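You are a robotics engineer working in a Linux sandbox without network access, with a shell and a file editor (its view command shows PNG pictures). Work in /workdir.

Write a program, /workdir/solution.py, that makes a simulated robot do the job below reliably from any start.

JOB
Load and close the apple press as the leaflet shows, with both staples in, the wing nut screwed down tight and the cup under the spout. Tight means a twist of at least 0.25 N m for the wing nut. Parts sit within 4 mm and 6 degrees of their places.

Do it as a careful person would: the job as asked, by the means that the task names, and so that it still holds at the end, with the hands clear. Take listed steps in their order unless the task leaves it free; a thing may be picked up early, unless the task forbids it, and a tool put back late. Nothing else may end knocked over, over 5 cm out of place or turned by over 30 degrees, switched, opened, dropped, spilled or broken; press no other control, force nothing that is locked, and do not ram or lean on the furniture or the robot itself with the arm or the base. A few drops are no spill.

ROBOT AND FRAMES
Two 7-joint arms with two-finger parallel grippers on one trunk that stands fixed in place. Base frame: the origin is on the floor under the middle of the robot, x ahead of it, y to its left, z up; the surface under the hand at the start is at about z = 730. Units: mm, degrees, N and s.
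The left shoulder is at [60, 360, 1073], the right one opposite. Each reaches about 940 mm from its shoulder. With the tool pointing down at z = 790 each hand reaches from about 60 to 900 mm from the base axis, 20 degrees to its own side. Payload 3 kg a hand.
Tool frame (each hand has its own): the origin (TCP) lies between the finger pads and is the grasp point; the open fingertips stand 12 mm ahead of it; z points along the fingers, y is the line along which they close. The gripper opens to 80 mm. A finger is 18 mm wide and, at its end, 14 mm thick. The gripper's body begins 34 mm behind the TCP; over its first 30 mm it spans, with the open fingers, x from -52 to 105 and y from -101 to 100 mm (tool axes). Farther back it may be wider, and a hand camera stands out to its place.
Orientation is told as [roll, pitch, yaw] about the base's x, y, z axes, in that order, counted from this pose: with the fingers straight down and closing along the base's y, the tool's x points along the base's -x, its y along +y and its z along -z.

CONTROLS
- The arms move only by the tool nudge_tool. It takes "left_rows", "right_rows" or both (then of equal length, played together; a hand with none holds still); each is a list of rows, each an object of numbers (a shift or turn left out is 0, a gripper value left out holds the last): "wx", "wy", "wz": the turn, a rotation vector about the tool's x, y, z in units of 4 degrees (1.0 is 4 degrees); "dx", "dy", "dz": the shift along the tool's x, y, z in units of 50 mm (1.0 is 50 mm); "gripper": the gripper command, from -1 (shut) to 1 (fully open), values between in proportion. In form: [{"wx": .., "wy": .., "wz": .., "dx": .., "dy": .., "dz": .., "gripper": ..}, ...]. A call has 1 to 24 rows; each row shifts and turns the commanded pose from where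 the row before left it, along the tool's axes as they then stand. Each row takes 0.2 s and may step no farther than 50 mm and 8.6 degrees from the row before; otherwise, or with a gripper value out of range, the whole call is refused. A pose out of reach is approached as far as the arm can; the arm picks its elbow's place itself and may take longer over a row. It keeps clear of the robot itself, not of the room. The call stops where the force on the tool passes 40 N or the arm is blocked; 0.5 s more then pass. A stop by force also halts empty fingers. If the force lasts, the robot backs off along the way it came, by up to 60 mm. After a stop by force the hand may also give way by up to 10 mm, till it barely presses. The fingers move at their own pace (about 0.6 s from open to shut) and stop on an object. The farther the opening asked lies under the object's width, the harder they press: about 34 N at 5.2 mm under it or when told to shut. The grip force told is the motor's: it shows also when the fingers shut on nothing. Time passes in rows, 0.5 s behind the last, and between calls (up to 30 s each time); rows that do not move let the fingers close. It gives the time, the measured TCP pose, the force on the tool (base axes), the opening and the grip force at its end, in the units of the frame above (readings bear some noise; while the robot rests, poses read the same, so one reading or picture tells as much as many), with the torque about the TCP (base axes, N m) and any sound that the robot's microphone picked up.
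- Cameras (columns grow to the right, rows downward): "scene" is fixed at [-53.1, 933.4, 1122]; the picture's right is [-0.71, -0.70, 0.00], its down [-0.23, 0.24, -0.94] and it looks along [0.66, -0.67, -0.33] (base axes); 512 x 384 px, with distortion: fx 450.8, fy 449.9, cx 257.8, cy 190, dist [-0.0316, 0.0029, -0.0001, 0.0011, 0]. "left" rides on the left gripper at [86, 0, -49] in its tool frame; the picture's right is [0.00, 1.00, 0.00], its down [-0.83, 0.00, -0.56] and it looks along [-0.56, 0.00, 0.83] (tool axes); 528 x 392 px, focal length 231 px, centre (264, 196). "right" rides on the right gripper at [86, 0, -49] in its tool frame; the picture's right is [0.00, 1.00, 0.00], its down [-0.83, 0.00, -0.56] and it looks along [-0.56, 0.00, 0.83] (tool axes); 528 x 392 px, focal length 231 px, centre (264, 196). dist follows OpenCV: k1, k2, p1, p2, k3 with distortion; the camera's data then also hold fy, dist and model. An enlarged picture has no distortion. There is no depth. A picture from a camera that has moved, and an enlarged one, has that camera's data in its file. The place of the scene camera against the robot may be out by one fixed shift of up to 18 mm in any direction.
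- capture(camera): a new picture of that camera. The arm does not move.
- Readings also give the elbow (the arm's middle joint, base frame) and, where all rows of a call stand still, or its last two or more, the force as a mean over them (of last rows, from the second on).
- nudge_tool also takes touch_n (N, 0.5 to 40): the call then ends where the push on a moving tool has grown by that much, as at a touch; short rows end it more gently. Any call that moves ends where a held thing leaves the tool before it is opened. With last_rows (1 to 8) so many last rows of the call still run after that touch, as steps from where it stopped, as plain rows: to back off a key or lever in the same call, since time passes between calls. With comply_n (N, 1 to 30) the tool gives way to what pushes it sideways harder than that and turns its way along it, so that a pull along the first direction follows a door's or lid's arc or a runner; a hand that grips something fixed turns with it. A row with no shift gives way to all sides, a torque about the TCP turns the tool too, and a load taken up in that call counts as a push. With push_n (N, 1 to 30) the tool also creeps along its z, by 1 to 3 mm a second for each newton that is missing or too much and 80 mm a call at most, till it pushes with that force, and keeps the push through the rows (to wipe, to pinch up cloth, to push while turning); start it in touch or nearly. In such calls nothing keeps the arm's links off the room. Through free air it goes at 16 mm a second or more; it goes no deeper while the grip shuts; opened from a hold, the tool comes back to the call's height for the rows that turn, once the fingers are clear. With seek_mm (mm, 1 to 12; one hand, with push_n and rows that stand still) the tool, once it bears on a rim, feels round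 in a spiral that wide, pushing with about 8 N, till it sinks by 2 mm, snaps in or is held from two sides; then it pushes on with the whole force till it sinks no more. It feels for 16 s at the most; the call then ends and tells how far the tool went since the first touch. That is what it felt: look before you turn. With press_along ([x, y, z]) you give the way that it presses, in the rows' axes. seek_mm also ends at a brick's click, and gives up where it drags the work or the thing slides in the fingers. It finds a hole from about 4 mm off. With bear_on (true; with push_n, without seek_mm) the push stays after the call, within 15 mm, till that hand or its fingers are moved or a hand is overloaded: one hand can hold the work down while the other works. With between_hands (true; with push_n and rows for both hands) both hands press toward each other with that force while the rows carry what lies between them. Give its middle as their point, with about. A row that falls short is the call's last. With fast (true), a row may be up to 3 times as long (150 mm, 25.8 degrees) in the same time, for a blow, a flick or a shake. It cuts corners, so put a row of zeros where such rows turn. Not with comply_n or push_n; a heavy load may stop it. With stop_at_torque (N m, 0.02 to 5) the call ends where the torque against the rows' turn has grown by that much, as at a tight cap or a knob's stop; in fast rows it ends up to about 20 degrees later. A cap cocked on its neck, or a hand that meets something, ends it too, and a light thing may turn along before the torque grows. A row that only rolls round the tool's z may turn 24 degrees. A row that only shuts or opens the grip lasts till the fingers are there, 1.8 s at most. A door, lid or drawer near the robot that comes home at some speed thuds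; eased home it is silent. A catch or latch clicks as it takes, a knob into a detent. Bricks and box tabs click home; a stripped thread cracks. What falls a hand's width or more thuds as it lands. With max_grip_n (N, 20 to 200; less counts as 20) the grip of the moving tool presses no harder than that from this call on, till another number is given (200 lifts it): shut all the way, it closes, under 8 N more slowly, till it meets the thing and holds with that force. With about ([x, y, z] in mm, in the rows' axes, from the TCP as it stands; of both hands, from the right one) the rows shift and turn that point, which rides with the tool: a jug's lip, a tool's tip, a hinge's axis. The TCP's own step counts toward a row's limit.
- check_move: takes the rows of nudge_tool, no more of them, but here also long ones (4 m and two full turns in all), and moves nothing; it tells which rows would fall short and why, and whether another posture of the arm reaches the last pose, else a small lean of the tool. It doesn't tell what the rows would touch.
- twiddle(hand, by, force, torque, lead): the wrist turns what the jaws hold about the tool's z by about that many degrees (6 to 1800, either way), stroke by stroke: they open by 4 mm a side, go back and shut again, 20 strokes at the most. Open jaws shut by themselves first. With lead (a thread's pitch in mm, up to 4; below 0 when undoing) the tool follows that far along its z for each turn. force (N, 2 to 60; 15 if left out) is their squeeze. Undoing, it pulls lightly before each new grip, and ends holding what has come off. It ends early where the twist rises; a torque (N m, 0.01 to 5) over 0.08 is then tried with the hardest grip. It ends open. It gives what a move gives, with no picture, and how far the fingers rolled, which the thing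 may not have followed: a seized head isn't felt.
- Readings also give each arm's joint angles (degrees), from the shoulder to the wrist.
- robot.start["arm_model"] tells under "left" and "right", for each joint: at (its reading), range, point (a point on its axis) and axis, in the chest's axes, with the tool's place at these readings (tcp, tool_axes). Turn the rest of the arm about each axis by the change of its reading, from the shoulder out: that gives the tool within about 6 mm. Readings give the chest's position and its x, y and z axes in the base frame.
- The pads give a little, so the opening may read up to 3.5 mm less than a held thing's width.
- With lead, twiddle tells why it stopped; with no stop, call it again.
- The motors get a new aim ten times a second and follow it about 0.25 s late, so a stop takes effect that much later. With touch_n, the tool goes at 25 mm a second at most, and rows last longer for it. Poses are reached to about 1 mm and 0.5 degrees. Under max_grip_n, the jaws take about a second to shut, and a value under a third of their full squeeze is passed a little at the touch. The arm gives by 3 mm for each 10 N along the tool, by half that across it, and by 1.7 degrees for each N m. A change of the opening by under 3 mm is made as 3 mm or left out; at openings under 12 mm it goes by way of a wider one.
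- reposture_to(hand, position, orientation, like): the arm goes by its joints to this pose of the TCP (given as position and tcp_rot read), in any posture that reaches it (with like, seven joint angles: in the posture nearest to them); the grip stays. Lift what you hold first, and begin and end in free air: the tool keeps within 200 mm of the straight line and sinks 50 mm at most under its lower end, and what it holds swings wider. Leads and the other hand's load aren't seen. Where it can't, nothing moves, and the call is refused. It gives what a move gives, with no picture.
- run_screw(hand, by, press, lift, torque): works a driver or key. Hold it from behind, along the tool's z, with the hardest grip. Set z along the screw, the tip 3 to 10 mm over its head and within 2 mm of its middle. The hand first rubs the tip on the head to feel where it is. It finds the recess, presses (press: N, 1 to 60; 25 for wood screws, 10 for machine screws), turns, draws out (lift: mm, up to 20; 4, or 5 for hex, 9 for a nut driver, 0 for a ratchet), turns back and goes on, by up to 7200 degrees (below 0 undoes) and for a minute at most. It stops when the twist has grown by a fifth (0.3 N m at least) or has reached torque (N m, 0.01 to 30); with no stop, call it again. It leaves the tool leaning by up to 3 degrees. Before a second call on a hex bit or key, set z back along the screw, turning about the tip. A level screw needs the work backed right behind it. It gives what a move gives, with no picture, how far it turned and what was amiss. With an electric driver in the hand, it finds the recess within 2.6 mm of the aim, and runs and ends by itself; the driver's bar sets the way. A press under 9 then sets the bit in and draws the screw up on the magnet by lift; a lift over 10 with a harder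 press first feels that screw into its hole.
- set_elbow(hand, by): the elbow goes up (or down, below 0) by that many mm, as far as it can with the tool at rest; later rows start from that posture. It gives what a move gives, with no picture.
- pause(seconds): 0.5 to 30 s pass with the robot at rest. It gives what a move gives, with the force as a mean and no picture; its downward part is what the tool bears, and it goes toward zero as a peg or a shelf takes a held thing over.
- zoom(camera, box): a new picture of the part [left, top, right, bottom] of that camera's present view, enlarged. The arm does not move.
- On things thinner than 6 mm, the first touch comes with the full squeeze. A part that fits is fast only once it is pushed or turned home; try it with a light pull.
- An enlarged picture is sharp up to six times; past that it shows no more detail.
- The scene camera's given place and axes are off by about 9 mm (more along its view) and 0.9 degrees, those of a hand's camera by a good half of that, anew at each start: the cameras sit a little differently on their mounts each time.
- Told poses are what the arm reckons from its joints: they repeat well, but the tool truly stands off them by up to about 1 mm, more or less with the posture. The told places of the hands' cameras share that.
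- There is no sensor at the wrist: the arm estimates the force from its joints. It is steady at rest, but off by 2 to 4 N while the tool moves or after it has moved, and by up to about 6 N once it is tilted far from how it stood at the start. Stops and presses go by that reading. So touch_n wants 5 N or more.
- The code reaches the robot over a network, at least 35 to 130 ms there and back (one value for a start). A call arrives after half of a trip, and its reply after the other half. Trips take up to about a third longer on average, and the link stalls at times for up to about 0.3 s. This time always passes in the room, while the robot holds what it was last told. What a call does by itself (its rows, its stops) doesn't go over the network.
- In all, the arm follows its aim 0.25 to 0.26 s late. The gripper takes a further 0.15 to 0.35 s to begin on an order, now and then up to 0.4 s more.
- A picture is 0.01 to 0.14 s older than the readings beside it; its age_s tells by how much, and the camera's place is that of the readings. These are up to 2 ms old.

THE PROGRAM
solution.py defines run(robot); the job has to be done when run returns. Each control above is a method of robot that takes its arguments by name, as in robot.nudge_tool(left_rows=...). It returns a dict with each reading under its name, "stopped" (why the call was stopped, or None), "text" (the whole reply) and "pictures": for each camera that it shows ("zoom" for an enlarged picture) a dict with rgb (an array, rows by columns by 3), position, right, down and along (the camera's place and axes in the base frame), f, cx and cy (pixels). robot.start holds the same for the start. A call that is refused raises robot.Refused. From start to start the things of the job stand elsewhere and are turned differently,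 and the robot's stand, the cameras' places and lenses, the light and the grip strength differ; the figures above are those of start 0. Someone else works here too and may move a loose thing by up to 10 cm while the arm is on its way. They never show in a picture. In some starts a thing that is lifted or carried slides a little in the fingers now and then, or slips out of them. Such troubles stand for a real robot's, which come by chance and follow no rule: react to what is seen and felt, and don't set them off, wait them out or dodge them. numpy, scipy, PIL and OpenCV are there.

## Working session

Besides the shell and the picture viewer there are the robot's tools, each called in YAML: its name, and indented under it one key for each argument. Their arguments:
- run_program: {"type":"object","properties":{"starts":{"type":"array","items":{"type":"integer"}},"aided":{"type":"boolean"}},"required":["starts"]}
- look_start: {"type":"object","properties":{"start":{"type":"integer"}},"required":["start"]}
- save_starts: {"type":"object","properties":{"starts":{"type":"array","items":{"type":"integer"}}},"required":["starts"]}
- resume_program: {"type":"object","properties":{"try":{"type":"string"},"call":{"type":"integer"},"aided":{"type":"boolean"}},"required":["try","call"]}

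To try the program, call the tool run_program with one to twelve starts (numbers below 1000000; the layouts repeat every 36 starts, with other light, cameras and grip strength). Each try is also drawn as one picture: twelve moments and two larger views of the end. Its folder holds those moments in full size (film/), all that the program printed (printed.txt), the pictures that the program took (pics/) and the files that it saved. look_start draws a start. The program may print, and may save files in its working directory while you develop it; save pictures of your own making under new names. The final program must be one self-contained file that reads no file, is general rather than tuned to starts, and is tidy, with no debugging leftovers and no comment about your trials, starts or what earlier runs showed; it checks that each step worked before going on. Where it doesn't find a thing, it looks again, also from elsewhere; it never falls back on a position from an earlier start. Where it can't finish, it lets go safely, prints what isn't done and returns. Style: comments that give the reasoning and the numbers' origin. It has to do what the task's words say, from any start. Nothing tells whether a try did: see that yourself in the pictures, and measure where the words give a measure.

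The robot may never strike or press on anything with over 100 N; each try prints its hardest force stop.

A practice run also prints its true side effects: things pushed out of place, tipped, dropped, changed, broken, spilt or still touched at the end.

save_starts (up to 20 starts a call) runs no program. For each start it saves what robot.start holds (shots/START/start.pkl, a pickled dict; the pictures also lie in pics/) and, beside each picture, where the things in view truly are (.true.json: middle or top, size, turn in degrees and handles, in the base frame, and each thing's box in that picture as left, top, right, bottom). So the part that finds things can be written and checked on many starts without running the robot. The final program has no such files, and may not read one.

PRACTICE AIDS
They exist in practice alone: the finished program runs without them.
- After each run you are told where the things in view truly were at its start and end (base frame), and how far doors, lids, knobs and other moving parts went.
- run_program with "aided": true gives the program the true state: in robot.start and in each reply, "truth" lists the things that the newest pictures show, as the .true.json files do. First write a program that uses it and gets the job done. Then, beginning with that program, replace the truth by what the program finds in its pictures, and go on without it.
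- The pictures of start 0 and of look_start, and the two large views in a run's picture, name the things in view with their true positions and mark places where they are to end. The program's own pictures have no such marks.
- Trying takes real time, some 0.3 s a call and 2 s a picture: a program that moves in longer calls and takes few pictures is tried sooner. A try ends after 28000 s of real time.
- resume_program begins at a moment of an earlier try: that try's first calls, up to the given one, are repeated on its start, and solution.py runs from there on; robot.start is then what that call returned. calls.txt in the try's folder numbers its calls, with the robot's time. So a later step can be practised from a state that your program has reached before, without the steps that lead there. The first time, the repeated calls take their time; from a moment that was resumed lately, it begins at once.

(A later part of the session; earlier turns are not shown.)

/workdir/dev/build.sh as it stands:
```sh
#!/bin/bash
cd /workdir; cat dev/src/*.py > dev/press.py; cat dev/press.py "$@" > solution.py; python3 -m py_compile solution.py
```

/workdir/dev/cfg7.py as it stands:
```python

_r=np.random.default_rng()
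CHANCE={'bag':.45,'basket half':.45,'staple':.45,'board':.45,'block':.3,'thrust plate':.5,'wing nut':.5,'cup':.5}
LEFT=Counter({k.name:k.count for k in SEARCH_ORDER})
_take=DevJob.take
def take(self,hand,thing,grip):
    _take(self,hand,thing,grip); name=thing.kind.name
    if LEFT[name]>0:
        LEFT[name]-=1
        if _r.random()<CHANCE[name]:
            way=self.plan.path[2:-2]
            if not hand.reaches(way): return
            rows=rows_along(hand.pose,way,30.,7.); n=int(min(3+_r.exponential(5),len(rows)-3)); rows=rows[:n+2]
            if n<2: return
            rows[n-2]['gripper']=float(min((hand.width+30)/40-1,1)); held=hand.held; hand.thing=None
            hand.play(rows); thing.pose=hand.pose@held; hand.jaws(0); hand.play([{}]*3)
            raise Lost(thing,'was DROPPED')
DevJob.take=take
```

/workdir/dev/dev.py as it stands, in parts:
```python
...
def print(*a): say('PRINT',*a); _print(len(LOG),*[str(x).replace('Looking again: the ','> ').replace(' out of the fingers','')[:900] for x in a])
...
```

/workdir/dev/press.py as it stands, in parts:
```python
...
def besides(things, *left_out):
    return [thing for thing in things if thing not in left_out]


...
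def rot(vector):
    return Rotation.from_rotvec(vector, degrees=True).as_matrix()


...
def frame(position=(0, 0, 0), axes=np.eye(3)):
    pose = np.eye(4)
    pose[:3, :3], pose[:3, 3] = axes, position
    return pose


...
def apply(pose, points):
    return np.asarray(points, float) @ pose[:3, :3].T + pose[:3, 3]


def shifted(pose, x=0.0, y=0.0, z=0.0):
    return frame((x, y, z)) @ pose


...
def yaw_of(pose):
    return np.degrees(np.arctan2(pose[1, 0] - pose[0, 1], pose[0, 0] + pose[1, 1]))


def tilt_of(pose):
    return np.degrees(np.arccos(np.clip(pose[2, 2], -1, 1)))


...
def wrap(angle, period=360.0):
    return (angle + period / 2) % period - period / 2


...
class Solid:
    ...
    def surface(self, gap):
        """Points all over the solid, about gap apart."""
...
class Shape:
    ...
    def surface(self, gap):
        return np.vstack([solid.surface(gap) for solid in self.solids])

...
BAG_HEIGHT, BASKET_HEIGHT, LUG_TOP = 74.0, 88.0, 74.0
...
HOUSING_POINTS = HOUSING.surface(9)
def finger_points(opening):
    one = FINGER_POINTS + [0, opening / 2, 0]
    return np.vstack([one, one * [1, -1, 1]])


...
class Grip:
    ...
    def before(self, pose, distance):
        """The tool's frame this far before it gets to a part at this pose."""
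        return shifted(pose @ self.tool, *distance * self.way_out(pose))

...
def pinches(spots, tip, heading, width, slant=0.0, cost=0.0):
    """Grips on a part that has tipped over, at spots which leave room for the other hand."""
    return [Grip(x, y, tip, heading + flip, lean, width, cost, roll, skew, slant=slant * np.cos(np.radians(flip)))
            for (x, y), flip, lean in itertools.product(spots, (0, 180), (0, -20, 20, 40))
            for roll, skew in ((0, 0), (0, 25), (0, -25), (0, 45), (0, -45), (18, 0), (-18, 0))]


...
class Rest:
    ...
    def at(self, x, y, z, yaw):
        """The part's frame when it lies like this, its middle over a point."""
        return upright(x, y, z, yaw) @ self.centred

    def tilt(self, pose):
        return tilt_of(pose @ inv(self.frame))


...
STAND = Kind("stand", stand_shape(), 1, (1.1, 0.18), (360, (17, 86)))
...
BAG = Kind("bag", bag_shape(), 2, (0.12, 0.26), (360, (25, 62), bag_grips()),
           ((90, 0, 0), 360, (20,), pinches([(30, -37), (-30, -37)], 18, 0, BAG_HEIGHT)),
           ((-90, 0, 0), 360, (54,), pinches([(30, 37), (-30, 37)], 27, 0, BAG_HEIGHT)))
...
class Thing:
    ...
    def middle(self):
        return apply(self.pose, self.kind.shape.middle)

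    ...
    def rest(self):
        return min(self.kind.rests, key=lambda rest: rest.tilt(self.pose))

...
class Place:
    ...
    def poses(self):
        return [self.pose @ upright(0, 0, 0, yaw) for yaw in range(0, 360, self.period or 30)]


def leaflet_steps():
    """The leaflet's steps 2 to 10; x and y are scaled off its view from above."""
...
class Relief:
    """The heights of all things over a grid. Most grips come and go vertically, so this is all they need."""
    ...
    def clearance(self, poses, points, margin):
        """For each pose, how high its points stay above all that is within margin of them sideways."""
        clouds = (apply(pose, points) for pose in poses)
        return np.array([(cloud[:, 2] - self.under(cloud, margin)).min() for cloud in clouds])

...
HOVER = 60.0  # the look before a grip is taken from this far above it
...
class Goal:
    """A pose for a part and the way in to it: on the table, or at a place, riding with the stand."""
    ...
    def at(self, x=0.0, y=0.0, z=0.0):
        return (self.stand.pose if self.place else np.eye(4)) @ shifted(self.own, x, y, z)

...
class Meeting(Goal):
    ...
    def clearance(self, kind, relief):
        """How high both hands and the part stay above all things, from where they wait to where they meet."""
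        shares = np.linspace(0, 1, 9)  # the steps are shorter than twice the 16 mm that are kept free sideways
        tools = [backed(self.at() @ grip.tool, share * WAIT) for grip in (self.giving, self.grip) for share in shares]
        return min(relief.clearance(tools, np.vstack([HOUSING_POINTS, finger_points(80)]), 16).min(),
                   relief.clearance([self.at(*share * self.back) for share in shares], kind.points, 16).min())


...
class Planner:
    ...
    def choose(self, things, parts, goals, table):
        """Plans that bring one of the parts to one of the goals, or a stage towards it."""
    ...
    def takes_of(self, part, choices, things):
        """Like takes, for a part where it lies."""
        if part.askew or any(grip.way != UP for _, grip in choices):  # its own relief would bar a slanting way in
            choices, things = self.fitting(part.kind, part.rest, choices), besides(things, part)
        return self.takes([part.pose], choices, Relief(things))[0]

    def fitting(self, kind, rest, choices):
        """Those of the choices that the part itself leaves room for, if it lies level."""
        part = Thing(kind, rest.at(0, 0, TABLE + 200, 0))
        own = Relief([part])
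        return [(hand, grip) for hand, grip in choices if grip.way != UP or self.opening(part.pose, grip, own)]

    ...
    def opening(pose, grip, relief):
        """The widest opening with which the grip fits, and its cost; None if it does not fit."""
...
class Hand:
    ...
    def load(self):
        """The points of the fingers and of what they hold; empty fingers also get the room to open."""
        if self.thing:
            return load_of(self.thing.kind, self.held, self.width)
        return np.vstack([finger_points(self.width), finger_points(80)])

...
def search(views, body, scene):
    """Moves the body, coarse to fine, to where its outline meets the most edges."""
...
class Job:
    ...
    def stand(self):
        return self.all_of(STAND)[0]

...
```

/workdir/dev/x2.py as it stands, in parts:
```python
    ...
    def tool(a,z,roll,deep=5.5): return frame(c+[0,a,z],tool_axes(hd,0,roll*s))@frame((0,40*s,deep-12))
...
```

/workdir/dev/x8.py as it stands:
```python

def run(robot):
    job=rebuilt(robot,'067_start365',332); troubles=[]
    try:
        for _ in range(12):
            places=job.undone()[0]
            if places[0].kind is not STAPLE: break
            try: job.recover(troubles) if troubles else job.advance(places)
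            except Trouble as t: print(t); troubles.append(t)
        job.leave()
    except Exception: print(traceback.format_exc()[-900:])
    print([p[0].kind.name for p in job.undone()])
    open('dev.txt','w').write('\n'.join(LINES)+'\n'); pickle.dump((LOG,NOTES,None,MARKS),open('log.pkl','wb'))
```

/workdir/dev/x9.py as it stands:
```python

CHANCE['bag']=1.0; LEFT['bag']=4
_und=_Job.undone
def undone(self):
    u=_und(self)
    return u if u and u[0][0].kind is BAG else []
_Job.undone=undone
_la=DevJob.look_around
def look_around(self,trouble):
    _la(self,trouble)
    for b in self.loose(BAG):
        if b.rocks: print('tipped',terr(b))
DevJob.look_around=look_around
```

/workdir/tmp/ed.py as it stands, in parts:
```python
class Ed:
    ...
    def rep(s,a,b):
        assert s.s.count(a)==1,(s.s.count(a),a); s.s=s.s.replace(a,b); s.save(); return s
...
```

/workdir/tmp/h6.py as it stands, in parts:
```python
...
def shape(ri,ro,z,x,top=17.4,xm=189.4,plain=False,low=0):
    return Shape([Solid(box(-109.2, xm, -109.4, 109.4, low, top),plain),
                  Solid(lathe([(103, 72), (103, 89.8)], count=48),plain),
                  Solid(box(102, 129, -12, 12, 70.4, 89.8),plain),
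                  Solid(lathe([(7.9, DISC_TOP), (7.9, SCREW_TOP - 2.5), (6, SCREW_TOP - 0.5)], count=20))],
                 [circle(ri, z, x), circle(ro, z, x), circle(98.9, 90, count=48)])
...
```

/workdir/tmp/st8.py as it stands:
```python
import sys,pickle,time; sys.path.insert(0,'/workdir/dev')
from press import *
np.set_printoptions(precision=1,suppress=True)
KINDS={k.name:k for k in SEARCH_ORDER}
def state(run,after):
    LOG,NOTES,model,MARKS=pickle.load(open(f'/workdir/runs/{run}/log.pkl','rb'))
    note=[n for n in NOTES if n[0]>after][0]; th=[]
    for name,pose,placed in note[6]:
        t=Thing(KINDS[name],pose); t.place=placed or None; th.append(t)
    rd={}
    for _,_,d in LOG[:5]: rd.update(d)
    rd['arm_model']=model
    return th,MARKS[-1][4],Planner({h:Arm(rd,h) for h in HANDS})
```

View /workdir/tmp/a.png

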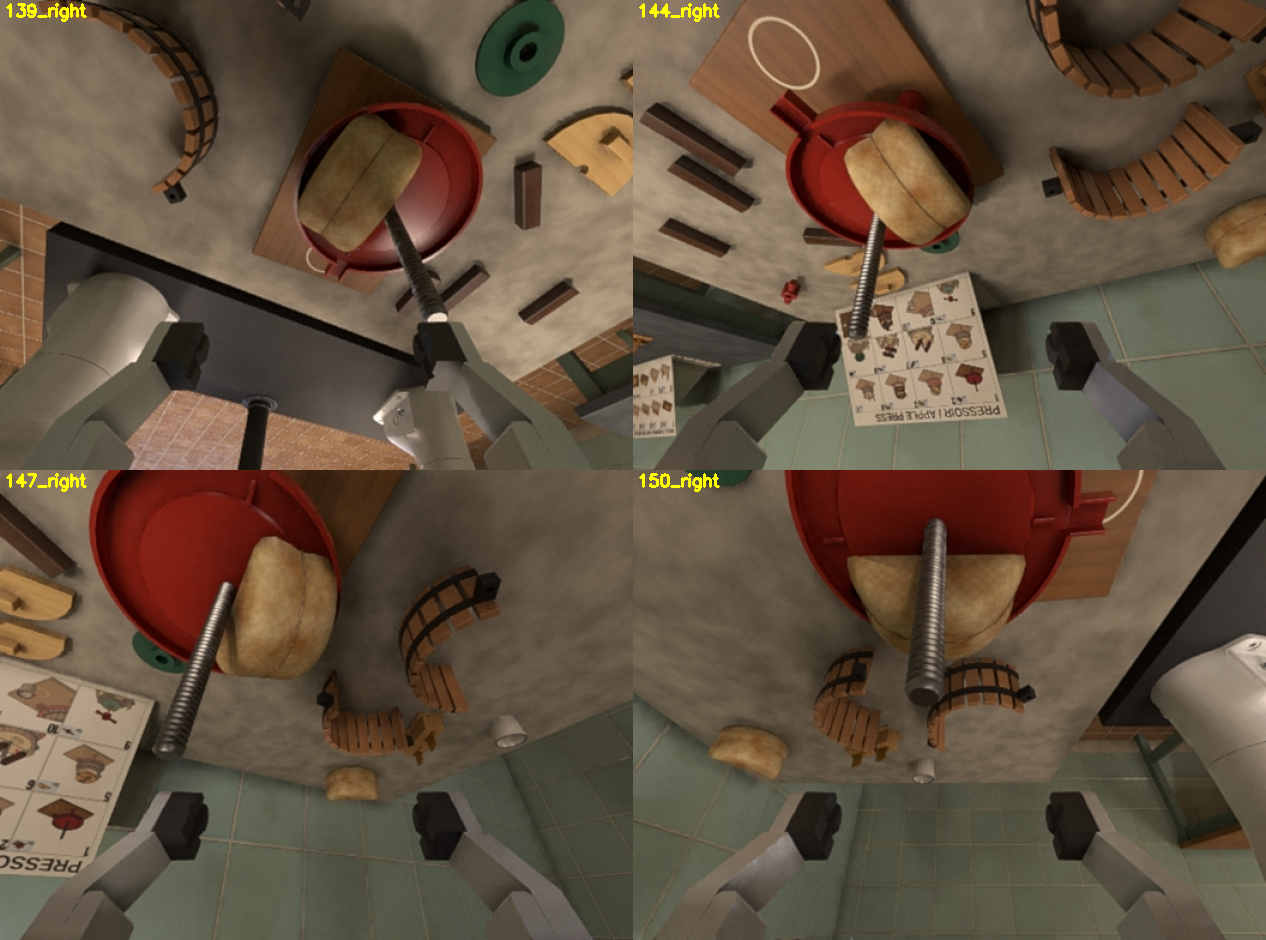

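```bash
cd /workdir/tmp && export OMP_NUM_THREADS=1 OPENBLAS_NUM_THREADS=1 && cat > s341.py <<'EOF'
from st8 import *
LOG,NOTES,model,MARKS=pickle.load(open('/workdir/runs/070_start339/log.pkl','rb'))
for c in (207,276,282,301,307):
    n=[n for n in NOTES if n[0]>=c][0]; tr=[(t['centre'],t['yaw'],t['tilt']) for t in LOG[n[0]-1][2]['truth'] if t['name']=='pomace bag' and t['tilt']>5]
    print(n[0],tr,[(p[:3,0].round(2),round(yaw_of(p))) for k,p,pl in n[6] if k=='bag' and tilt_of(p)>20])
th,table,pl=state('070_start341',130); stand=[t for t in th if t.kind is STAND][0]
part=[t for t in th if t.kind is BAG and t.rocks][0]
print(inv(stand.pose)@part.pose, part.askew, part.rest.tilt(part.pose))
ch=pl.fitting(BAG,part.rest,part.rest.choices); rel=Relief(besides(th,part)); print(len(ch),len(part.rest.choices))
for h,g in ch:
    if h=='left':
        tools=[g.before(part.pose,HOVER*k/3) for k in range(4)]; o=min(80,g.span+12)
        print(g.tool[:3,3],g.lean,g.roll,g.skew,round(g.span),pl.opening(part.pose,g,rel),rel.clearance(tools,finger_points(o),0),rel.clearance(tools,HOUSING_POINTS,2))
t=pl.takes_of(part,part.rest.choices,th); print(t)
EOF
python3 s341.py
```

```text
207 [([754.0, 293.0, 759.0], -120.0, 90)] [(array([-0.5, -0.9,  0.1]), -125)]
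276 [([754.0, 293.0, 759.0], -120.0, 90)] [(array([-0.5, -0.9,  0.1]), -126)]
282 [([754.0, 293.0, 759.0], -120.0, 90)] [(array([-0.5, -0.9,  0.1]), -125)]
301 [([842.0, 342.0, 759.0], -121.0, 90)] [(array([-0.5, -0.9,  0.1]), -126)]
307 [([842.0, 342.0, 759.0], -121.0, 90)] [(array([0.5, 0.8, 0.1]), 53)]
[[ 1.  -0.  -0.1 -0.8]
 [-0.1 -0.3 -0.9 -0.6]
 [ 0.   0.9 -0.3 86.5]
 [ 0.   0.   0.   1. ]] True 20.245155930322476
20 224
[30.  44.4 37. ] 0 0 0 74 None [-4.2 16.6 38.1 84.6] [-75.2 -47.1 -25.5  -3.5]
[30.  46.8 37. ] 20 0 0 74 None [-3.2 19.3 39.9 84.7] [ 47.8  68.6  90.6 110.4]
[30.  47.4 37. ] 40 0 0 74 None [-4.2 19.  38.2 84.6] [29.7 51.  72.6 95.7]
[30.  44.4 37. ] 0 0 0 74 None [-4.2 15.8 38.1 84.6] [-62.3 -49.4 -27.8  -6.2]
[30.  46.8 37. ] -20 0 0 74 None [-1.3 18.9 39.9 84.7] [ 45.4  66.   86.  107.8]
[-30.   44.4  37. ] 0 0 0 74 None [-4.5 17.1 37.9 84.2] [-41.1 -11.1  10.4 109.8]
[-30.   46.8  37. ] -20 0 0 74 None [-1.7 18.5 41.9 84.3] [ 44.4  66.2  86.9 108.7]
[-30.   44.4  37. ] 0 0 0 74 None [-4.5 16.7 37.9 84.2] [-39.  -17.7  26.1  33.7]
[-30.   46.8  37. ] 20 0 0 74 None [-3.6 19.  43.  84.3] [ 47.7  69.5  91.2 110.2]
[-30.   47.4  37. ] 40 0 0 74 None [-4.5 18.6 37.9 84.3] [31.1 52.2 74.5 99.1]
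{}
```

```bash
cd /workdir/tmp && export OMP_NUM_THREADS=1 OPENBLAS_NUM_THREADS=1 && cat > bt2.py <<'EOF'
from st8 import *
import glob,re
for d in sorted(glob.glob('/workdir/runs/070_start*')):
    LOG,NOTES,model,MARKS=pickle.load(open(d+'/log.pkl','rb')); T=open(d+'/dev.txt').read()
    for m in re.finditer(r'^(\d+) PRINT.*the bag (was DROPPED|slipped)',T,re.M):
        c=int(m[1]); a=[n for n in NOTES if n[0]<=c][-1]; b=[n for n in NOTES if n[0]>c][0]
        def tr(lo,hi): return [t for tool,_,r in LOG[lo:hi] if tool=='capture' for t in r.get('truth') or [] if t['name']=='pomace bag']
        held=min([p for k,p,pl in a[6] if k=='bag'],key=lambda p:norm(apply(p,BAG.shape.middle)-a[2][:3,3]))
        oth=[apply(p,BAG.shape.middle) for k,p,pl in a[6] if k=='bag' and p is not held]
        last=[p for k,p,pl in b[6] if k=='bag' and all(norm(apply(p,BAG.shape.middle)-o)>3 for o in oth)][0]
        t=[t for t in tr(c,c+22) if all(norm(np.array(t['centre'])-o)>15 for o in oth)]
        if t and t[-1]['tilt']>20: print(d[-3:],c,m[2],'tilt before',round(tilt_of(held)),'turned',round(wrap(t[-1]['yaw']-yaw_of(last))),'tilt',t[-1]['tilt'])
EOF
python3 bt2.py
cat > tb.py <<'EOF'
# bags lying in the tray: is there a plan?
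from st8 import *
import glob,re
from scipy.optimize import minimize
runs=sorted(d.split('/')[-1] for d in glob.glob('/workdir/runs/05[16]_start*') if '== basket' in open(d+'/dev.txt').read())
PTS=BAG.shape.surface(3)
def floor(p):
    r=norm(p[:,:2],axis=1); return np.where(r<73,80,np.where(r<98,76,np.where(r<103.5,90,18)))
def settle(rng,R):
    while True:
        a=rng.uniform(0,6.28); xy=rng.uniform(35,85)*np.array([np.cos(a),np.sin(a)]); base=BAG.rests[R].at(0,0,0,rng.uniform(0,360))
        def pose(v):
            p=frame((*xy,0),rot([v[0],v[1],0]))@base; q=apply(p,PTS); return shifted(p,z=(floor(q)-q[:,2]).max())
        v=minimize(lambda v:apply(pose(v),BAG.shape.middle)[2]+1e3*(norm(v)>28),[0,0],method='Nelder-Mead',options=dict(initial_simplex=[[0,0],[3,0],[0,3]],maxfev=120)).x
        p=pose(v)
        if norm(apply(p,PTS)[:,:2],axis=1).min()>8.5 and norm(v)<27: return p,norm(v)
for n in range(int(sys.argv[1]),int(sys.argv[2])):
    rng=np.random.default_rng(n); R=n%3; run=runs[rng.integers(len(runs))]; T=open(f'/workdir/runs/{run}/dev.txt').read()
    second=(n//3)%2
    call=int(re.search(r'^(\d+) == '+('basket' if second else 'bag'),T,re.M)[1])
    th,table,pl=state(run,call); stand=[t for t in th if t.kind is STAND][0]; bags=[t for t in th if t.kind is BAG]
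    part=bags[0]; part.place=None
    for _ in range(200):
        p,tilt=settle(rng,R); part.pose=stand.pose@p
        if not second or Relief([bags[1]]).clearance([part.pose],BAG.points,1)[0]>0: break
    places=[pc for pc in leaflet_steps()[0] if not second or norm(apply(stand.pose@pc.pose,BAG.shape.middle)-bags[1].middle())>20]
    t0=time.time(); plans=pl.choose(th,[part],[Goal(q,pc,stand) for pc in places for q in pc.poses()],table)
    b=min(plans,key=lambda p:p.cost) if plans else None
    print(n,'rest',R,'second',second,apply(p,BAG.shape.middle),round(tilt),b and (type(b.goal).__name__,bool(b.goal.place),round(b.cost,1)),f'{time.time()-t0:.0f}s',flush=True)
EOF
(timeout 400 python3 tb.py 0 24 > tb0.txt 2>&1 & timeout 400 python3 tb.py 24 48 > tb1.txt 2>&1; wait); cat tb0.txt tb1.txt
```

```text
336 65 was DROPPED tilt before 0 turned -5 tilt 90
336 103 was DROPPED tilt before 0 turned -61 tilt 90
336 143 was DROPPED tilt before 88 turned -174 tilt 90
336 197 was DROPPED tilt before 89 turned 176 tilt 90
337 210 was DROPPED tilt before 0 turned 28 tilt 90
337 325 slipped tilt before 0 turned -50 tilt 90
338 98 was DROPPED tilt before 0 turned 16 tilt 90
339 65 was DROPPED tilt before 0 turned 51 tilt 90
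341 106 was DROPPED tilt before 1 turned -5 tilt 70
0 rest 0 second 0 [ 30.2 -68.6 125.2] 9 ('Goal', True, np.float64(1.6)) 2s
1 rest 1 second 0 [-80.2   7.1 117. ] 7 ('Meeting', False, np.float64(3.5)) 2s
2 rest 2 second 0 [-21.6  66.6 113.3] 11 ('Meeting', False, np.float64(3.5)) 2s
3 rest 0 second 1 [-56.2 -35.1 122.8] 9 ('Goal', False, np.float64(8.6)) 4s
4 rest 1 second 1 [ 19.6 -78.2 117.2] 7 ('Meeting', False, np.float64(3.5)) 2s
5 rest 2 second 1 [-29.4  63.  113.2] 11 None 6s
6 rest 0 second 0 [ 65.9  -8.6 121.5] 5 ('Goal', True, np.float64(1.4)) 2s
7 rest 1 second 0 [ 59.1 -44.6 118.5] 1 ('Meeting', False, np.float64(3.7)) 2s
8 rest 2 second 0 [ 51.4  -6.4 108.7] 4 ('Meeting', False, np.float64(3.4)) 2s
9 rest 0 second 1 [-18.8  36.8 119.6] 5 ('Goal', True, np.float64(1.9)) 2s
10 rest 1 second 1 [-28.9  78.7 118.5] 1 ('Goal', False, np.float64(6.9)) 3s
11 rest 2 second 1 [-25.   62.2 113.1] 11 None 5s
12 rest 0 second 0 [ 39.2 -14.9 119.3] 4 ('Goal', True, np.float64(1.5)) 2s
13 rest 1 second 0 [ 69.6  37.2 116.8] 7 ('Meeting', False, np.float64(3.7)) 1s
14 rest 2 second 0 [ -9.3 -55.7 109. ] 7 ('Meeting', False, np.float64(3.6)) 1s
15 rest 0 second 1 [-28.4  50.5 121.8] 8 ('Goal', True, np.float64(1.4)) 2s
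16 rest 1 second 1 [-29.9 -77.7 118.5] 1 ('Goal', False, np.float64(6.8)) 4s
17 rest 2 second 1 [-30.6 -54.1 111.5] 14 ('Meeting', False, np.float64(4.1)) 1s
18 rest 0 second 0 [ 62.4 -16.  120.7] 6 ('Goal', True, np.float64(1.4)) 2s
19 rest 1 second 0 [-47.9  21.4 115.6] 9 ('Meeting', False, np.float64(4.2)) 2s
20 rest 2 second 0 [-45.5 -34.6 109. ] 7 ('Meeting', False, np.float64(3.6)) 2s
21 rest 0 second 1 [ 20.7  63.  121.1] 4 ('Goal', True, np.float64(1.3)) 2s
22 rest 1 second 1 [-63.1  39.5 116.6] 6 ('Goal', False, np.float64(5.9)) 3s
23 rest 2 second 1 [-18.5 -60.8 112.3] 11 ('Goal', False, np.float64(6.8)) 3s
24 rest 0 second 0 [-48.2  31.8 122.5] 9 ('Goal', True, np.float64(1.4)) 2s
25 rest 1 second 0 [  8.1 -76.9 116.8] 7 ('Meeting', False, np.float64(3.4)) 2s
26 rest 2 second 0 [ 27.9 -52.2 110.1] 13 ('Meeting', False, np.float64(4.0)) 2s
27 rest 0 second 1 [ 62.4 -29.1 123.6] 9 ('Goal', True, np.float64(3.4)) 2s
28 rest 1 second 1 [ 52.1 -47.6 116.1] 6 None 5s
29 rest 2 second 1 [-31.9  68.4 114.2] 14 None 6s
30 rest 0 second 0 [  4.8  65.9 123.6] 8 ('Goal', True, np.float64(1.5)) 2s
31 rest 1 second 0 [ 36.4  71.9 117.3] 7 ('Meeting', False, np.float64(3.4)) 2s
32 rest 2 second 0 [-47.6 -25.6 108.7] 4 ('Meeting', False, np.float64(3.6)) 2s
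33 rest 0 second 1 [ 27.5  52.2 120.8] 8 ('Goal', True, np.float64(1.2)) 2s
34 rest 1 second 1 [-16.1 -54.6 117. ] 9 None 5s
35 rest 2 second 1 [ -4.7  76.5 114.2] 13 None 5s
36 rest 0 second 0 [-60.1  44.7 124.7] 7 ('Goal', True, np.float64(1.5)) 2s
37 rest 1 second 0 [-22.2  50.2 114.8] 5 ('Meeting', False, np.float64(5.1)) 1s
38 rest 2 second 0 [-44.3  31.7 108.7] 4 ('Meeting', False, np.float64(3.5)) 2s
39 rest 0 second 1 [  4.8 -62.5 123.3] 8 ('Goal', True, np.float64(2.3)) 2s
40 rest 1 second 1 [-27.  -74.  117.2] 7 ('Goal', False, np.float64(5.5)) 4s
41 rest 2 second 1 [  7.2 -71.8 113.6] 12 None 6s
42 rest 0 second 0 [-60.7  25.3 122.7] 19 ('Goal', True, np.float64(2.1)) 2s
43 rest 1 second 0 [ -3.3  54.1 114.5] 4 ('Meeting', False, np.float64(3.6)) 2s
44 rest 2 second 0 [ -0.6  54.9 108.7] 4 ('Meeting', False, np.float64(3.5)) 2s
45 rest 0 second 1 [ 49.9  50.  123.1] 22 ('Goal', True, np.float64(4.0)) 2s
46 rest 1 second 1 [ 36.4  41.2 114.8] 6 None 6s
47 rest 2 second 1 [ 17.1  57.7 110.5] 14 ('Meeting', False, np.float64(3.9)) 2s
```

```bash
cd /workdir/tmp && export OMP_NUM_THREADS=1 OPENBLAS_NUM_THREADS=1 && python3 - <<'EOF'
from ed import Ed
Ed('60').rep('''            self.things = others if lost else self.things
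''','''            if lost:
                self.things.remove(thing)
''')
Ed('20').rep('''           ((90, 0, 0), 360, (20,), pinches([(30, -37), (-30, -37)], 18, 0, BAG_HEIGHT)),
           ((-90, 0, 0), 360, (54,), pinches([(30, 37), (-30, 37)], 27, 0, BAG_HEIGHT)))
''','''           # In the tray it takes a high grip to keep the fingers off the rim, and the hand above the other bag.
           ((90, 0, 0), 360, (20,), pinches([(30, -37), (-30, -37)], 18, 0, BAG_HEIGHT)
            + pinches([(25, -37), (-25, -37)], 32, 0, BAG_HEIGHT, cost=1.5)),
           ((-90, 0, 0), 360, (54,), pinches([(30, 37), (-30, 37)], 27, 0, BAG_HEIGHT)
            + pinches([(30, 37), (-30, 37)], 40, 0, BAG_HEIGHT, cost=1.5)))
''')
EOF
../dev/build.sh; sed -n '/    def meetings/,/^def /p' ../dev/src/30_planning.py | head -50
(timeout 400 python3 tb.py 0 36 > tb0.txt 2>&1 & timeout 400 python3 tb.py 36 72 > tb1.txt 2>&1; wait); cat tb0.txt tb1.txt | grep -v "rest 0"; python3 s341.py | tail -1 | cut -c1-300
```

```text
    def meetings(self, part, direct, relief):
        """Like gives, for a part that has tipped over.

        One hand cannot right it so near the table. So it hands the part over in the air, and
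        the other takes it with a grip for the upright part: at best one that reaches a goal directly.
        """
        alone = Thing(part.kind, upright(0, 0, TABLE + 200, 0))
        onward, own = {}, Relief([alone])
        for hand, grip in part.kind.upright.choices:
            leads_on = (hand, grip) in direct or part.kind is not STAPLE  # a staple does not stand on the table
            if grip.exact and leads_on and self.opening(alone.pose, grip, own):
                goal, cost = min(direct.get((hand, grip), [(None, DETOUR + 3)]), key=lambda option: option[1])
                onward[hand, grip] = goal, grip.cost + cost
        ranked, options = sorted(onward, key=lambda choice: onward[choice][1]), []
        for hand, grip in (choice for choice in part.rest.choices if choice[1].exact):
            takers = (other for other in ranked if other[0] != hand and go_together(grip, other[1]))
            for taker in itertools.islice(takers, 3):
                goal, cost = onward[taker]
                options += [((hand, grip), Meeting(pose, grip, *taker, goal), cost + (pose[2, 3] - TABLE) / 250)
                            for pose in meeting_poses(**{hand: grip.tool, taker[0]: taker[1].tool})]
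        costs = np.array([cost for _, _, cost in options])
        for choices in ([choice for choice, _, _ in options],
                        [(meeting.hand, meeting.grip) for _, meeting, _ in options]):
            tools = [meeting.at() @ grip.tool for (_, meeting, _), (_, grip) in zip(options, choices)]
            lines = [[backed(tool, back) for back in (0, WAIT / 2, WAIT)] for tool in tools]
            costs += self.strains(choices, lines, relief)
        found = {}
        for index in np.argsort(costs)[:np.isfinite(costs).sum()]:
            choice, meeting, _ = options[index]
            # The wrist may not get from the grip to a meeting, so those that are kept are turned well apart.
            kept = found.get(choice, [])
            if (len(kept) < 4 and all(apart(meeting.at(), other.at())[1] > 40 for other, _ in kept)
                    and meeting.clearance(part.kind, relief) > 25):
                found[choice] = kept + [(meeting, costs[index])]
        return found

    def viewpoints(self, point, relief, count=4):
        """A hand, and frames from which its camera sees the point from sides that differ."""
        tools = [frame(point, tool_axes(heading, lean)) @ frame(-CAMERA[:3, 3] - distance * SIGHT)
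                 for heading, lean, distance in itertools.product(range(-180, 180, 30), (0, -18, 25), (250, 340))]
        tools = np.array(tools)[relief.clearance(tools, np.vstack([HOUSING_POINTS, finger_points(80)]), 16) > 40]
        sights, tours = tools[:, :3, :3] @ SIGHT, []
        for hand, arm in self.arms.items():
            costs = arm.solve(tools, relief)[1] + norm(tools[:, :3, 3] - point, axis=1) / 100
            chosen, total = [], 0.0
            while len(chosen) < count and np.isfinite(costs).any():
                chosen.append(costs.argmin())
                total += costs.min()
                # A view from within some 25 degrees of a chosen one adds little.
                costs = costs + 8 * np.exp(-(norm(sights - sights[chosen[-1]], axis=1) / 0.45) ** 2)
1 rest 1 second 0 [-80.2   7.1 117. ] 7 ('Meeting', False, np.float64(3.5)) 4s
2 rest 2 second 0 [-21.6  66.6 113.3] 11 ('Meeting', False, np.float64(3.5)) 4s
4 rest 1 second 1 [ 19.6 -78.2 117.2] 7 ('Meeting', False, np.float64(3.5)) 4s
5 rest 2 second 1 [-29.4  63.  113.2] 11 ('Meeting', False, np.float64(5.7)) 4s
7 rest 1 second 0 [ 59.1 -44.6 118.5] 1 ('Meeting', False, np.float64(3.7)) 3s
8 rest 2 second 0 [ 51.4  -6.4 108.7] 4 ('Meeting', False, np.float64(3.4)) 3s
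10 rest 1 second 1 [-28.9  78.7 118.5] 1 ('Goal', False, np.float64(6.9)) 5s
11 rest 2 second 1 [-25.   62.2 113.1] 11 None 7s
13 rest 1 second 0 [ 69.6  37.2 116.8] 7 ('Meeting', False, np.float64(3.7)) 2s
14 rest 2 second 0 [ -9.3 -55.7 109. ] 7 ('Meeting', False, np.float64(3.6)) 3s
16 rest 1 second 1 [-29.9 -77.7 118.5] 1 ('Goal', False, np.float64(6.8)) 6s
17 rest 2 second 1 [-30.6 -54.1 111.5] 14 ('Meeting', False, np.float64(4.1)) 3s
19 rest 1 second 0 [-47.9  21.4 115.6] 9 ('Meeting', False, np.float64(4.2)) 4s
20 rest 2 second 0 [-45.5 -34.6 109. ] 7 ('Meeting', False, np.float64(3.6)) 3s
22 rest 1 second 1 [-63.1  39.5 116.6] 6 ('Goal', False, np.float64(5.9)) 4s
23 rest 2 second 1 [-18.5 -60.8 112.3] 11 ('Goal', False, np.float64(6.8)) 4s
25 rest 1 second 0 [  8.1 -76.9 116.8] 7 ('Meeting', False, np.float64(3.4)) 3s
26 rest 2 second 0 [ 27.9 -52.2 110.1] 13 ('Meeting', False, np.float64(4.0)) 3s
28 rest 1 second 1 [ 52.1 -47.6 116.1] 6 None 6s
29 rest 2 second 1 [-31.9  68.4 114.2] 14 None 7s
31 rest 1 second 0 [ 36.4  71.9 117.3] 7 ('Meeting', False, np.float64(3.4)) 4s
32 rest 2 second 0 [-47.6 -25.6 108.7] 4 ('Meeting', False, np.float64(3.6)) 3s
34 rest 1 second 1 [-16.1 -54.6 117. ] 9 ('Goal', False, np.float64(9.1)) 5s
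35 rest 2 second 1 [ -4.7  76.5 114.2] 13 ('Meeting', False, np.float64(6.8)) 4s
37 rest 1 second 0 [-22.2  50.2 114.8] 5 ('Meeting', False, np.float64(5.1)) 5s
38 rest 2 second 0 [-44.3  31.7 108.7] 4 ('Meeting', False, np.float64(3.5)) 5s
40 rest 1 second 1 [-27.  -74.  117.2] 7 ('Goal', False, np.float64(5.5)) 7s
41 rest 2 second 1 [  7.2 -71.8 113.6] 12 ('Meeting', False, np.float64(6.4)) 3s
43 rest 1 second 0 [ -3.3  54.1 114.5] 4 ('Meeting', False, np.float64(3.6)) 3s
44 rest 2 second 0 [ -0.6  54.9 108.7] 4 ('Meeting', False, np.float64(3.5)) 4s
46 rest 1 second 1 [ 36.4  41.2 114.8] 6 None 6s
47 rest 2 second 1 [ 17.1  57.7 110.5] 14 ('Meeting', False, np.float64(3.9)) 3s
49 rest 1 second 0 [-16.3 -79.8 118.5] 1 ('Meeting', False, np.float64(3.3)) 2s
50 rest 2 second 0 [ 25.  -52.9 109.6] 13 ('Meeting', False, np.float64(3.7)) 3s
52 rest 1 second 1 [-79.1 -25.5 118.5] 1 ('Drag', False, np.float64(8.1)) 8s
53 rest 2 second 1 [ -8.  -51.3 108.7] 4 ('Meeting', False, np.float64(4.5)) 3s
55 rest 1 second 0 [-72.9   3.5 118.5] 1 ('Meeting', False, np.float64(3.9)) 3s
56 rest 2 second 0 [ 77.    7.8 114.2] 13 ('Meeting', False, np.float64(3.9)) 4s
58 rest 1 second 1 [ 35.9  42.1 116.1] 12 None 7s
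59 rest 2 second 1 [ 14.1  73.3 113.5] 12 ('Goal', False, np.float64(5.8)) 5s
61 rest 1 second 0 [-74.4  32.7 117.3] 7 ('Meeting', False, np.float64(4.9)) 3s
62 rest 2 second 0 [-26.9 -70.  113.9] 13 ('Meeting', False, np.float64(3.6)) 3s
64 rest 1 second 1 [-65.8  51.8 118.5] 1 ('Drag', False, np.float64(8.4)) 7s
65 rest 2 second 1 [ 29.5 -71.3 114.2] 13 ('Meeting', False, np.float64(3.6)) 2s
67 rest 1 second 0 [ 41.9  41.1 115. ] 5 ('Meeting', False, np.float64(3.7)) 3s
68 rest 2 second 0 [ 37.9 -51.3 112.7] 10 ('Meeting', False, np.float64(3.7)) 3s
70 rest 1 second 1 [ 23.1 -54.7 117.6] 9 ('Meeting', False, np.float64(7.7)) 5s
71 rest 2 second 1 [ 13.4  58.3 110.9] 14 ('Meeting', False, np.float64(4.0)) 3s
{('left', <press.Grip object at 0x7fa805900a50>): (80.0, np.float64(3.1177633194478296)), ('left', <press.Grip object at 0x7fa805901bd0>): (80.0, np.float64(2.0412419830006616)), ('left', <press.Grip object at 0x7fa8059031b0>): (80.0, np.float64(1.9169456417255915)), ('left', <press.Grip object at 0
```

```bash
cd /workdir && grep -n "capture" runs/070_start341/calls.txt | sed -n '/12[6-9]\|13[0-9]/p' | head -5; sed -e "s/067_start365',332/070_start341',135/; s/is not STAPLE/is not BAG/; s/range(12)/range(6)/" dev/x8.py > dev/x10.py; python3 - <<'EOF'
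import pickle,numpy as np
L,N,model,M=pickle.load(open('/workdir/runs/070_start341/log.pkl','rb'))
print([n[0] for n in N if 120<n[0]<150])
EOF
```

```text
126:126 269.7 s capture
137:137 324.7 s capture
[123, 126, 137, 140, 143, 147]
```

```bash
cd /workdir && sed -i "s/,135)/,137)/" dev/x10.py && cat dev/x10.py && ./dev/build.sh dev/dev.py dev/res.py dev/x10.py
```

```text
def run(robot):
    job=rebuilt(robot,'070_start341',137); troubles=[]
    try:
        for _ in range(6):
            places=job.undone()[0]
            if places[0].kind is not BAG: break
            try: job.recover(troubles) if troubles else job.advance(places)
            except Trouble as t: print(t); troubles.append(t)
        job.leave()
    except Exception: print(traceback.format_exc()[-900:])
    print([p[0].kind.name for p in job.undone()])
    open('dev.txt','w').write('\n'.join(LINES)+'\n'); pickle.dump((LOG,NOTES,None,MARKS),open('log.pkl','wb'))
```

resume_program:
  try: "070_start341"
  call: 137
  aided: true

```text
start 341: the program ran to its end; ended at 490 s after 109 calls; force stops 0; side effects: none; picture: runs/071_start341/film.png
truly, at the start (base frame, mm): press stand middle [440.0, 110.0, 854.0], turned -175.0 degrees; basket half middle [451.0, 368.0, 774.0], turned -136.0 degrees; pomace bag middle [782.0, 223.0, 767.0], turned 82.0 degrees; press board middle [660.0, -121.0, 744.0], turned -91.0 degrees; basket staple middle [666.0, 563.0, 764.0], turned -66.0 degrees; press block middle [340.0, -86.0, 741.0], turned 95.0 degrees; press block middle [440.0, -311.0, 741.0], turned -88.0 degrees; basket half middle [630.0, 371.0, 774.0], turned -98.0 degrees; pomace bag middle [869.0, 540.0, 767.0], turned 123.0 degrees; press board middle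 [749.0, -137.0, 744.0], turned -90.0 degrees; basket staple middle [610.0, 537.0, 764.0], turned -66.0 degrees; press block middle [564.0, -93.0, 741.0], turned -37.0 degrees; press block middle [389.0, -145.0, 741.0], turned -89.0 degrees; thrust plate middle [673.0, 59.0, 740.0], turned 9.0 degrees; juice cup middle [534.0, 672.0, 752.0], turned -129.0 degrees; wing nut middle [654.0, -340.0, 745.0], turned -61.0 degrees
truly, at the end (base frame, mm): press stand middle [440.0, 110.0, 854.0], turned -175.0 degrees; basket half middle [451.0, 368.0, 774.0], turned -136.0 degrees; pomace bag middle [483.0, 70.0, 847.0], turned 5.0 degrees; press board middle [660.0, -121.0, 744.0], turned -91.0 degrees; basket staple middle [666.0, 563.0, 764.0], turned -66.0 degrees; press block middle [340.0, -86.0, 741.0], turned 95.0 degrees; press block middle [440.0, -311.0, 741.0], turned -88.0 degrees; basket half middle [630.0, 371.0, 774.0], turned -98.0 degrees; pomace bag middle [478.0, 157.0, 847.0], turned 5.0 degrees; press board middle [749.0, -137.0, 744.0], turned -90.0 degrees; basket staple middle [610.0, 537.0, 764.0], turned -66.0 degrees; press block middle [564.0, -93.0, 741.0], turned -37.0 degrees; press block middle [389.0, -145.0, 741.0], turned -89.0 degrees; thrust plate middle [673.0, 59.0, 740.0], turned 9.0 degrees; juice cup middle [534.0, 672.0, 752.0], turned -129.0 degrees; wing nut middle [654.0, -340.0, 745.0], turned -61.0 degrees
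109 ['basket half', 'staple', 'board', 'block', 'block', 'thrust plate', 'wing nut', 'cup']
```

```bash
cd /workdir && sed -i "s/LEFT\['bag'\]=4/LEFT['bag']=3/" dev/x9.py && ./dev/build.sh dev/dev.py dev/cfg7.py dev/x9.py
```

```text
(no output)
```

run_program:
  starts: [336,338,339,340]
  aided: true

```text
start 336: the program ran to its end; ended at 651 s after 329 calls; force stops 0; side effects: none; picture: runs/072_start336/film.png
truly, at the start (base frame, mm): press stand middle [503.0, 180.0, 854.0], turned -88.0 degrees; basket half middle [407.0, 496.0, 774.0], turned -111.0 degrees; pomace bag middle [797.0, 346.0, 767.0], turned -152.0 degrees; press board middle [569.0, -124.0, 744.0], turned -97.0 degrees; basket staple middle [649.0, 676.0, 764.0], turned -80.0 degrees; press block middle [496.0, -5.0, 741.0], turned -95.0 degrees; press block middle [432.0, -205.0, 741.0], turned -112.0 degrees; basket half middle [618.0, 496.0, 774.0], turned -81.0 degrees; pomace bag middle [791.0, 676.0, 767.0], turned 23.0 degrees; press board middle [692.0, -75.0, 744.0], turned -94.0 degrees; basket staple middle [588.0, 665.0, 764.0], turned -80.0 degrees; press block middle [723.0, 146.0, 741.0], turned -52.0 degrees; press block middle [439.0, -63.0, 741.0], turned -77.0 degrees; thrust plate middle [642.0, -349.0, 740.0], turned -24.0 degrees; juice cup middle [471.0, 744.0, 752.0], turned -107.0 degrees; wing nut middle [780.0, -231.0, 745.0], turned -82.0 degrees
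truly, at the end (base frame, mm): press stand middle [503.0, 180.0, 854.0], turned -88.0 degrees; basket half middle [407.0, 496.0, 774.0], turned -111.0 degrees; pomace bag middle [458.0, 218.0, 847.0], turned 92.0 degrees; press board middle [569.0, -124.0, 744.0], turned -97.0 degrees; basket staple middle [649.0, 676.0, 764.0], turned -80.0 degrees; press block middle [496.0, -5.0, 741.0], turned -95.0 degrees; press block middle [432.0, -205.0, 741.0], turned -112.0 degrees; basket half middle [617.0, 499.0, 774.0], turned -85.0 degrees; pomace bag middle [545.0, 222.0, 847.0], turned -87.0 degrees; press board middle [692.0, -75.0, 744.0], turned -94.0 degrees; basket staple middle [588.0, 665.0, 764.0], turned -80.0 degrees; press block middle [439.0, -63.0, 741.0], turned -77.0 degrees; thrust plate middle [642.0, -349.0, 740.0], turned -24.0 degrees; juice cup middle [471.0, 744.0, 752.0], turned -107.0 degrees; wing nut middle [780.0, -231.0, 745.0], turned -82.0 degrees
65 > bag was DROPPED.
81 tipped err [-1.1, -0.7, -1.7] -4.7 tilt 90.4/90
100 > bag was DROPPED.
124 tipped err [-2.0, -1.0, -0.6] -5.0 tilt 90.4/90
144 > bag was DROPPED.
166 tipped err [-2.0, -1.0, -0.4] -5.0 tilt 90.4/90
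217 > bag has been moved to where a grip fits.
236 tipped err [-0.8, -0.3, -1.2] -5.2 tilt 90.9/90
329 The press is loaded and closed, the wing nut is tight and the cup is under the spout.

start 338: the program ran to its end; ended at 467 s after 248 calls; force stops 0; side effects: none; picture: runs/072_start338/film.png
truly, at the start (base frame, mm): press stand middle [613.0, 201.0, 854.0], turned -90.0 degrees; basket half middle [457.0, 495.0, 774.0], turned 56.0 degrees; pomace bag middle [853.0, 317.0, 767.0], turned 138.0 degrees; press board middle [585.0, -82.0, 744.0], turned -123.0 degrees; basket staple middle [665.0, 660.0, 764.0], turned -80.0 degrees; press block middle [523.0, -272.0, 741.0], turned -50.0 degrees; press block middle [393.0, -166.0, 741.0], turned -67.0 degrees; basket half middle [624.0, 488.0, 774.0], turned -94.0 degrees; pomace bag middle [826.0, 575.0, 767.0], turned 154.0 degrees; press board middle [721.0, -53.0, 744.0], turned -98.0 degrees; basket staple middle [604.0, 649.0, 764.0], turned -80.0 degrees; press block middle [441.0, 180.0, 741.0], turned -11.0 degrees; press block middle [318.0, 52.0, 741.0], turned 2.0 degrees; thrust plate middle [655.0, -225.0, 740.0], turned -90.0 degrees; juice cup middle [533.0, 756.0, 752.0], turned -13.0 degrees; wing nut middle [748.0, -266.0, 745.0], turned -79.0 degrees
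truly, at the end (base frame, mm): press stand middle [613.0, 201.0, 854.0], turned -90.0 degrees; basket half middle [457.0, 495.0, 774.0], turned 56.0 degrees; pomace bag middle [570.0, 240.0, 847.0], turned 89.0 degrees; press board middle [585.0, -82.0, 744.0], turned -123.0 degrees; basket staple middle [665.0, 660.0, 764.0], turned -80.0 degrees; press block middle [523.0, -272.0, 741.0], turned -50.0 degrees; press block middle [393.0, -166.0, 741.0], turned -67.0 degrees; basket half middle [624.0, 488.0, 774.0], turned -94.0 degrees; pomace bag middle [658.0, 241.0, 847.0], turned -90.0 degrees; press board middle [721.0, -53.0, 744.0], turned -98.0 degrees; basket staple middle [604.0, 649.0, 764.0], turned -80.0 degrees; press block middle [441.0, 180.0, 741.0], turned -11.0 degrees; press block middle [318.0, 52.0, 741.0], turned 2.0 degrees; thrust plate middle [655.0, -225.0, 740.0], turned -90.0 degrees; juice cup middle [533.0, 756.0, 752.0], turned -13.0 degrees; wing nut middle [748.0, -266.0, 745.0], turned -79.0 degrees
64 > bag was DROPPED.
103 > bag was DROPPED.
143 > bag was DROPPED.
248 The press is loaded and closed, the wing nut is tight and the cup is under the spout.

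start 339: the program ran to its end; ended at 619 s after 317 calls; force stops 0; side effects: none; picture: runs/072_start339/film.png
truly, at the start (base frame, mm): press stand middle [597.0, 98.0, 854.0], turned -172.0 degrees; basket half middle [577.0, 390.0, 774.0], turned -96.0 degrees; pomace bag middle [879.0, 299.0, 767.0], turned -108.0 degrees; press board middle [692.0, -123.0, 744.0], turned -87.0 degrees; basket staple middle [615.0, 579.0, 764.0], turned -91.0 degrees; press block middle [467.0, -81.0, 741.0], turned -69.0 degrees; press block middle [552.0, -190.0, 741.0], turned -180.0 degrees; basket half middle [683.0, 380.0, 774.0], turned -90.0 degrees; pomace bag middle [820.0, 498.0, 767.0], turned -171.0 degrees; press board middle [791.0, -203.0, 744.0], turned -83.0 degrees; basket staple middle [553.0, 579.0, 764.0], turned -91.0 degrees; press block middle [608.0, -322.0, 741.0], turned -45.0 degrees; press block middle [396.0, -290.0, 741.0], turned -45.0 degrees; thrust plate middle [720.0, -388.0, 740.0], turned 176.0 degrees; juice cup middle [394.0, 386.0, 752.0], turned 19.0 degrees; wing nut middle [805.0, -368.0, 745.0], turned -86.0 degrees
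truly, at the end (base frame, mm): press stand middle [597.0, 98.0, 854.0], turned -172.0 degrees; basket half middle [577.0, 390.0, 774.0], turned -96.0 degrees; pomace bag middle [630.0, 147.0, 847.0], turned 8.0 degrees; press board middle [692.0, -123.0, 744.0], turned -87.0 degrees; basket staple middle [615.0, 579.0, 764.0], turned -91.0 degrees; press block middle [467.0, -81.0, 741.0], turned -69.0 degrees; press block middle [552.0, -190.0, 741.0], turned -180.0 degrees; basket half middle [683.0, 380.0, 774.0], turned -90.0 degrees; pomace bag middle [643.0, 60.0, 847.0], turned -172.0 degrees; press board middle [791.0, -203.0, 744.0], turned -83.0 degrees; basket staple middle [553.0, 579.0, 764.0], turned -91.0 degrees; press block middle [608.0, -322.0, 741.0], turned -45.0 degrees; press block middle [396.0, -290.0, 741.0], turned -45.0 degrees; thrust plate middle [720.0, -388.0, 740.0], turned 176.0 degrees; juice cup middle [394.0, 386.0, 752.0], turned 19.0 degrees; wing nut middle [805.0, -368.0, 745.0], turned -86.0 degrees
59 > bag slipped.
91 > bag was DROPPED.
126 > bag was DROPPED.
161 > bag was DROPPED.
178 tipped err [-1.0, -0.6, -1.6] 4.7 tilt 91.4/90
257 > bag slipped.
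317 The press is loaded and closed, the wing nut is tight and the cup is under the spout.

start 340: the program ran to its end; ended at 476 s after 248 calls; force stops 0; side effects: none; picture: runs/072_start340/film.png
truly, at the start (base frame, mm): press stand middle [493.0, 189.0, 854.0], turned -4.0 degrees; basket half middle [391.0, 553.0, 774.0], turned -61.0 degrees; pomace bag middle [864.0, 296.0, 767.0], turned 133.0 degrees; press board middle [697.0, -42.0, 744.0], turned -90.0 degrees; basket staple middle [639.0, 627.0, 764.0], turned -73.0 degrees; press block middle [571.0, 25.0, 741.0], turned -79.0 degrees; press block middle [491.0, -219.0, 741.0], turned -73.0 degrees; basket half middle [653.0, 444.0, 774.0], turned -98.0 degrees; pomace bag middle [781.0, 676.0, 767.0], turned -95.0 degrees; press board middle [806.0, 10.0, 744.0], turned -80.0 degrees; basket staple middle [580.0, 608.0, 764.0], turned -73.0 degrees; press block middle [570.0, -63.0, 741.0], turned -90.0 degrees; press block middle [465.0, -67.0, 741.0], turned -176.0 degrees; thrust plate middle [647.0, -263.0, 740.0], turned 129.0 degrees; juice cup middle [860.0, 508.0, 752.0], turned -104.0 degrees; wing nut middle [795.0, -236.0, 745.0], turned 99.0 degrees
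truly, at the end (base frame, mm): press stand middle [493.0, 189.0, 854.0], turned -4.0 degrees; basket half middle [391.0, 553.0, 774.0], turned -61.0 degrees; pomace bag middle [456.0, 234.0, 847.0], turned -2.0 degrees; press board middle [697.0, -42.0, 744.0], turned -90.0 degrees; basket staple middle [639.0, 627.0, 764.0], turned -73.0 degrees; press block middle [571.0, 25.0, 741.0], turned -79.0 degrees; press block middle [491.0, -219.0, 741.0], turned -73.0 degrees; basket half middle [653.0, 444.0, 774.0], turned -98.0 degrees; pomace bag middle [450.0, 147.0, 847.0], turned 176.0 degrees; press board middle [806.0, 10.0, 744.0], turned -80.0 degrees; basket staple middle [580.0, 608.0, 764.0], turned -73.0 degrees; press block middle [570.0, -63.0, 741.0], turned -90.0 degrees; press block middle [465.0, -67.0, 741.0], turned -176.0 degrees; thrust plate middle [647.0, -263.0, 740.0], turned 129.0 degrees; juice cup middle [860.0, 508.0, 752.0], turned -104.0 degrees; wing nut middle [795.0, -236.0, 745.0], turned 99.0 degrees
64 > bag was DROPPED.
98 > bag was DROPPED.
120 > bag does not show where it was.
157 > bag was DROPPED.
248 The press is loaded and closed, the wing nut is tight and the cup is under the spout.
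```

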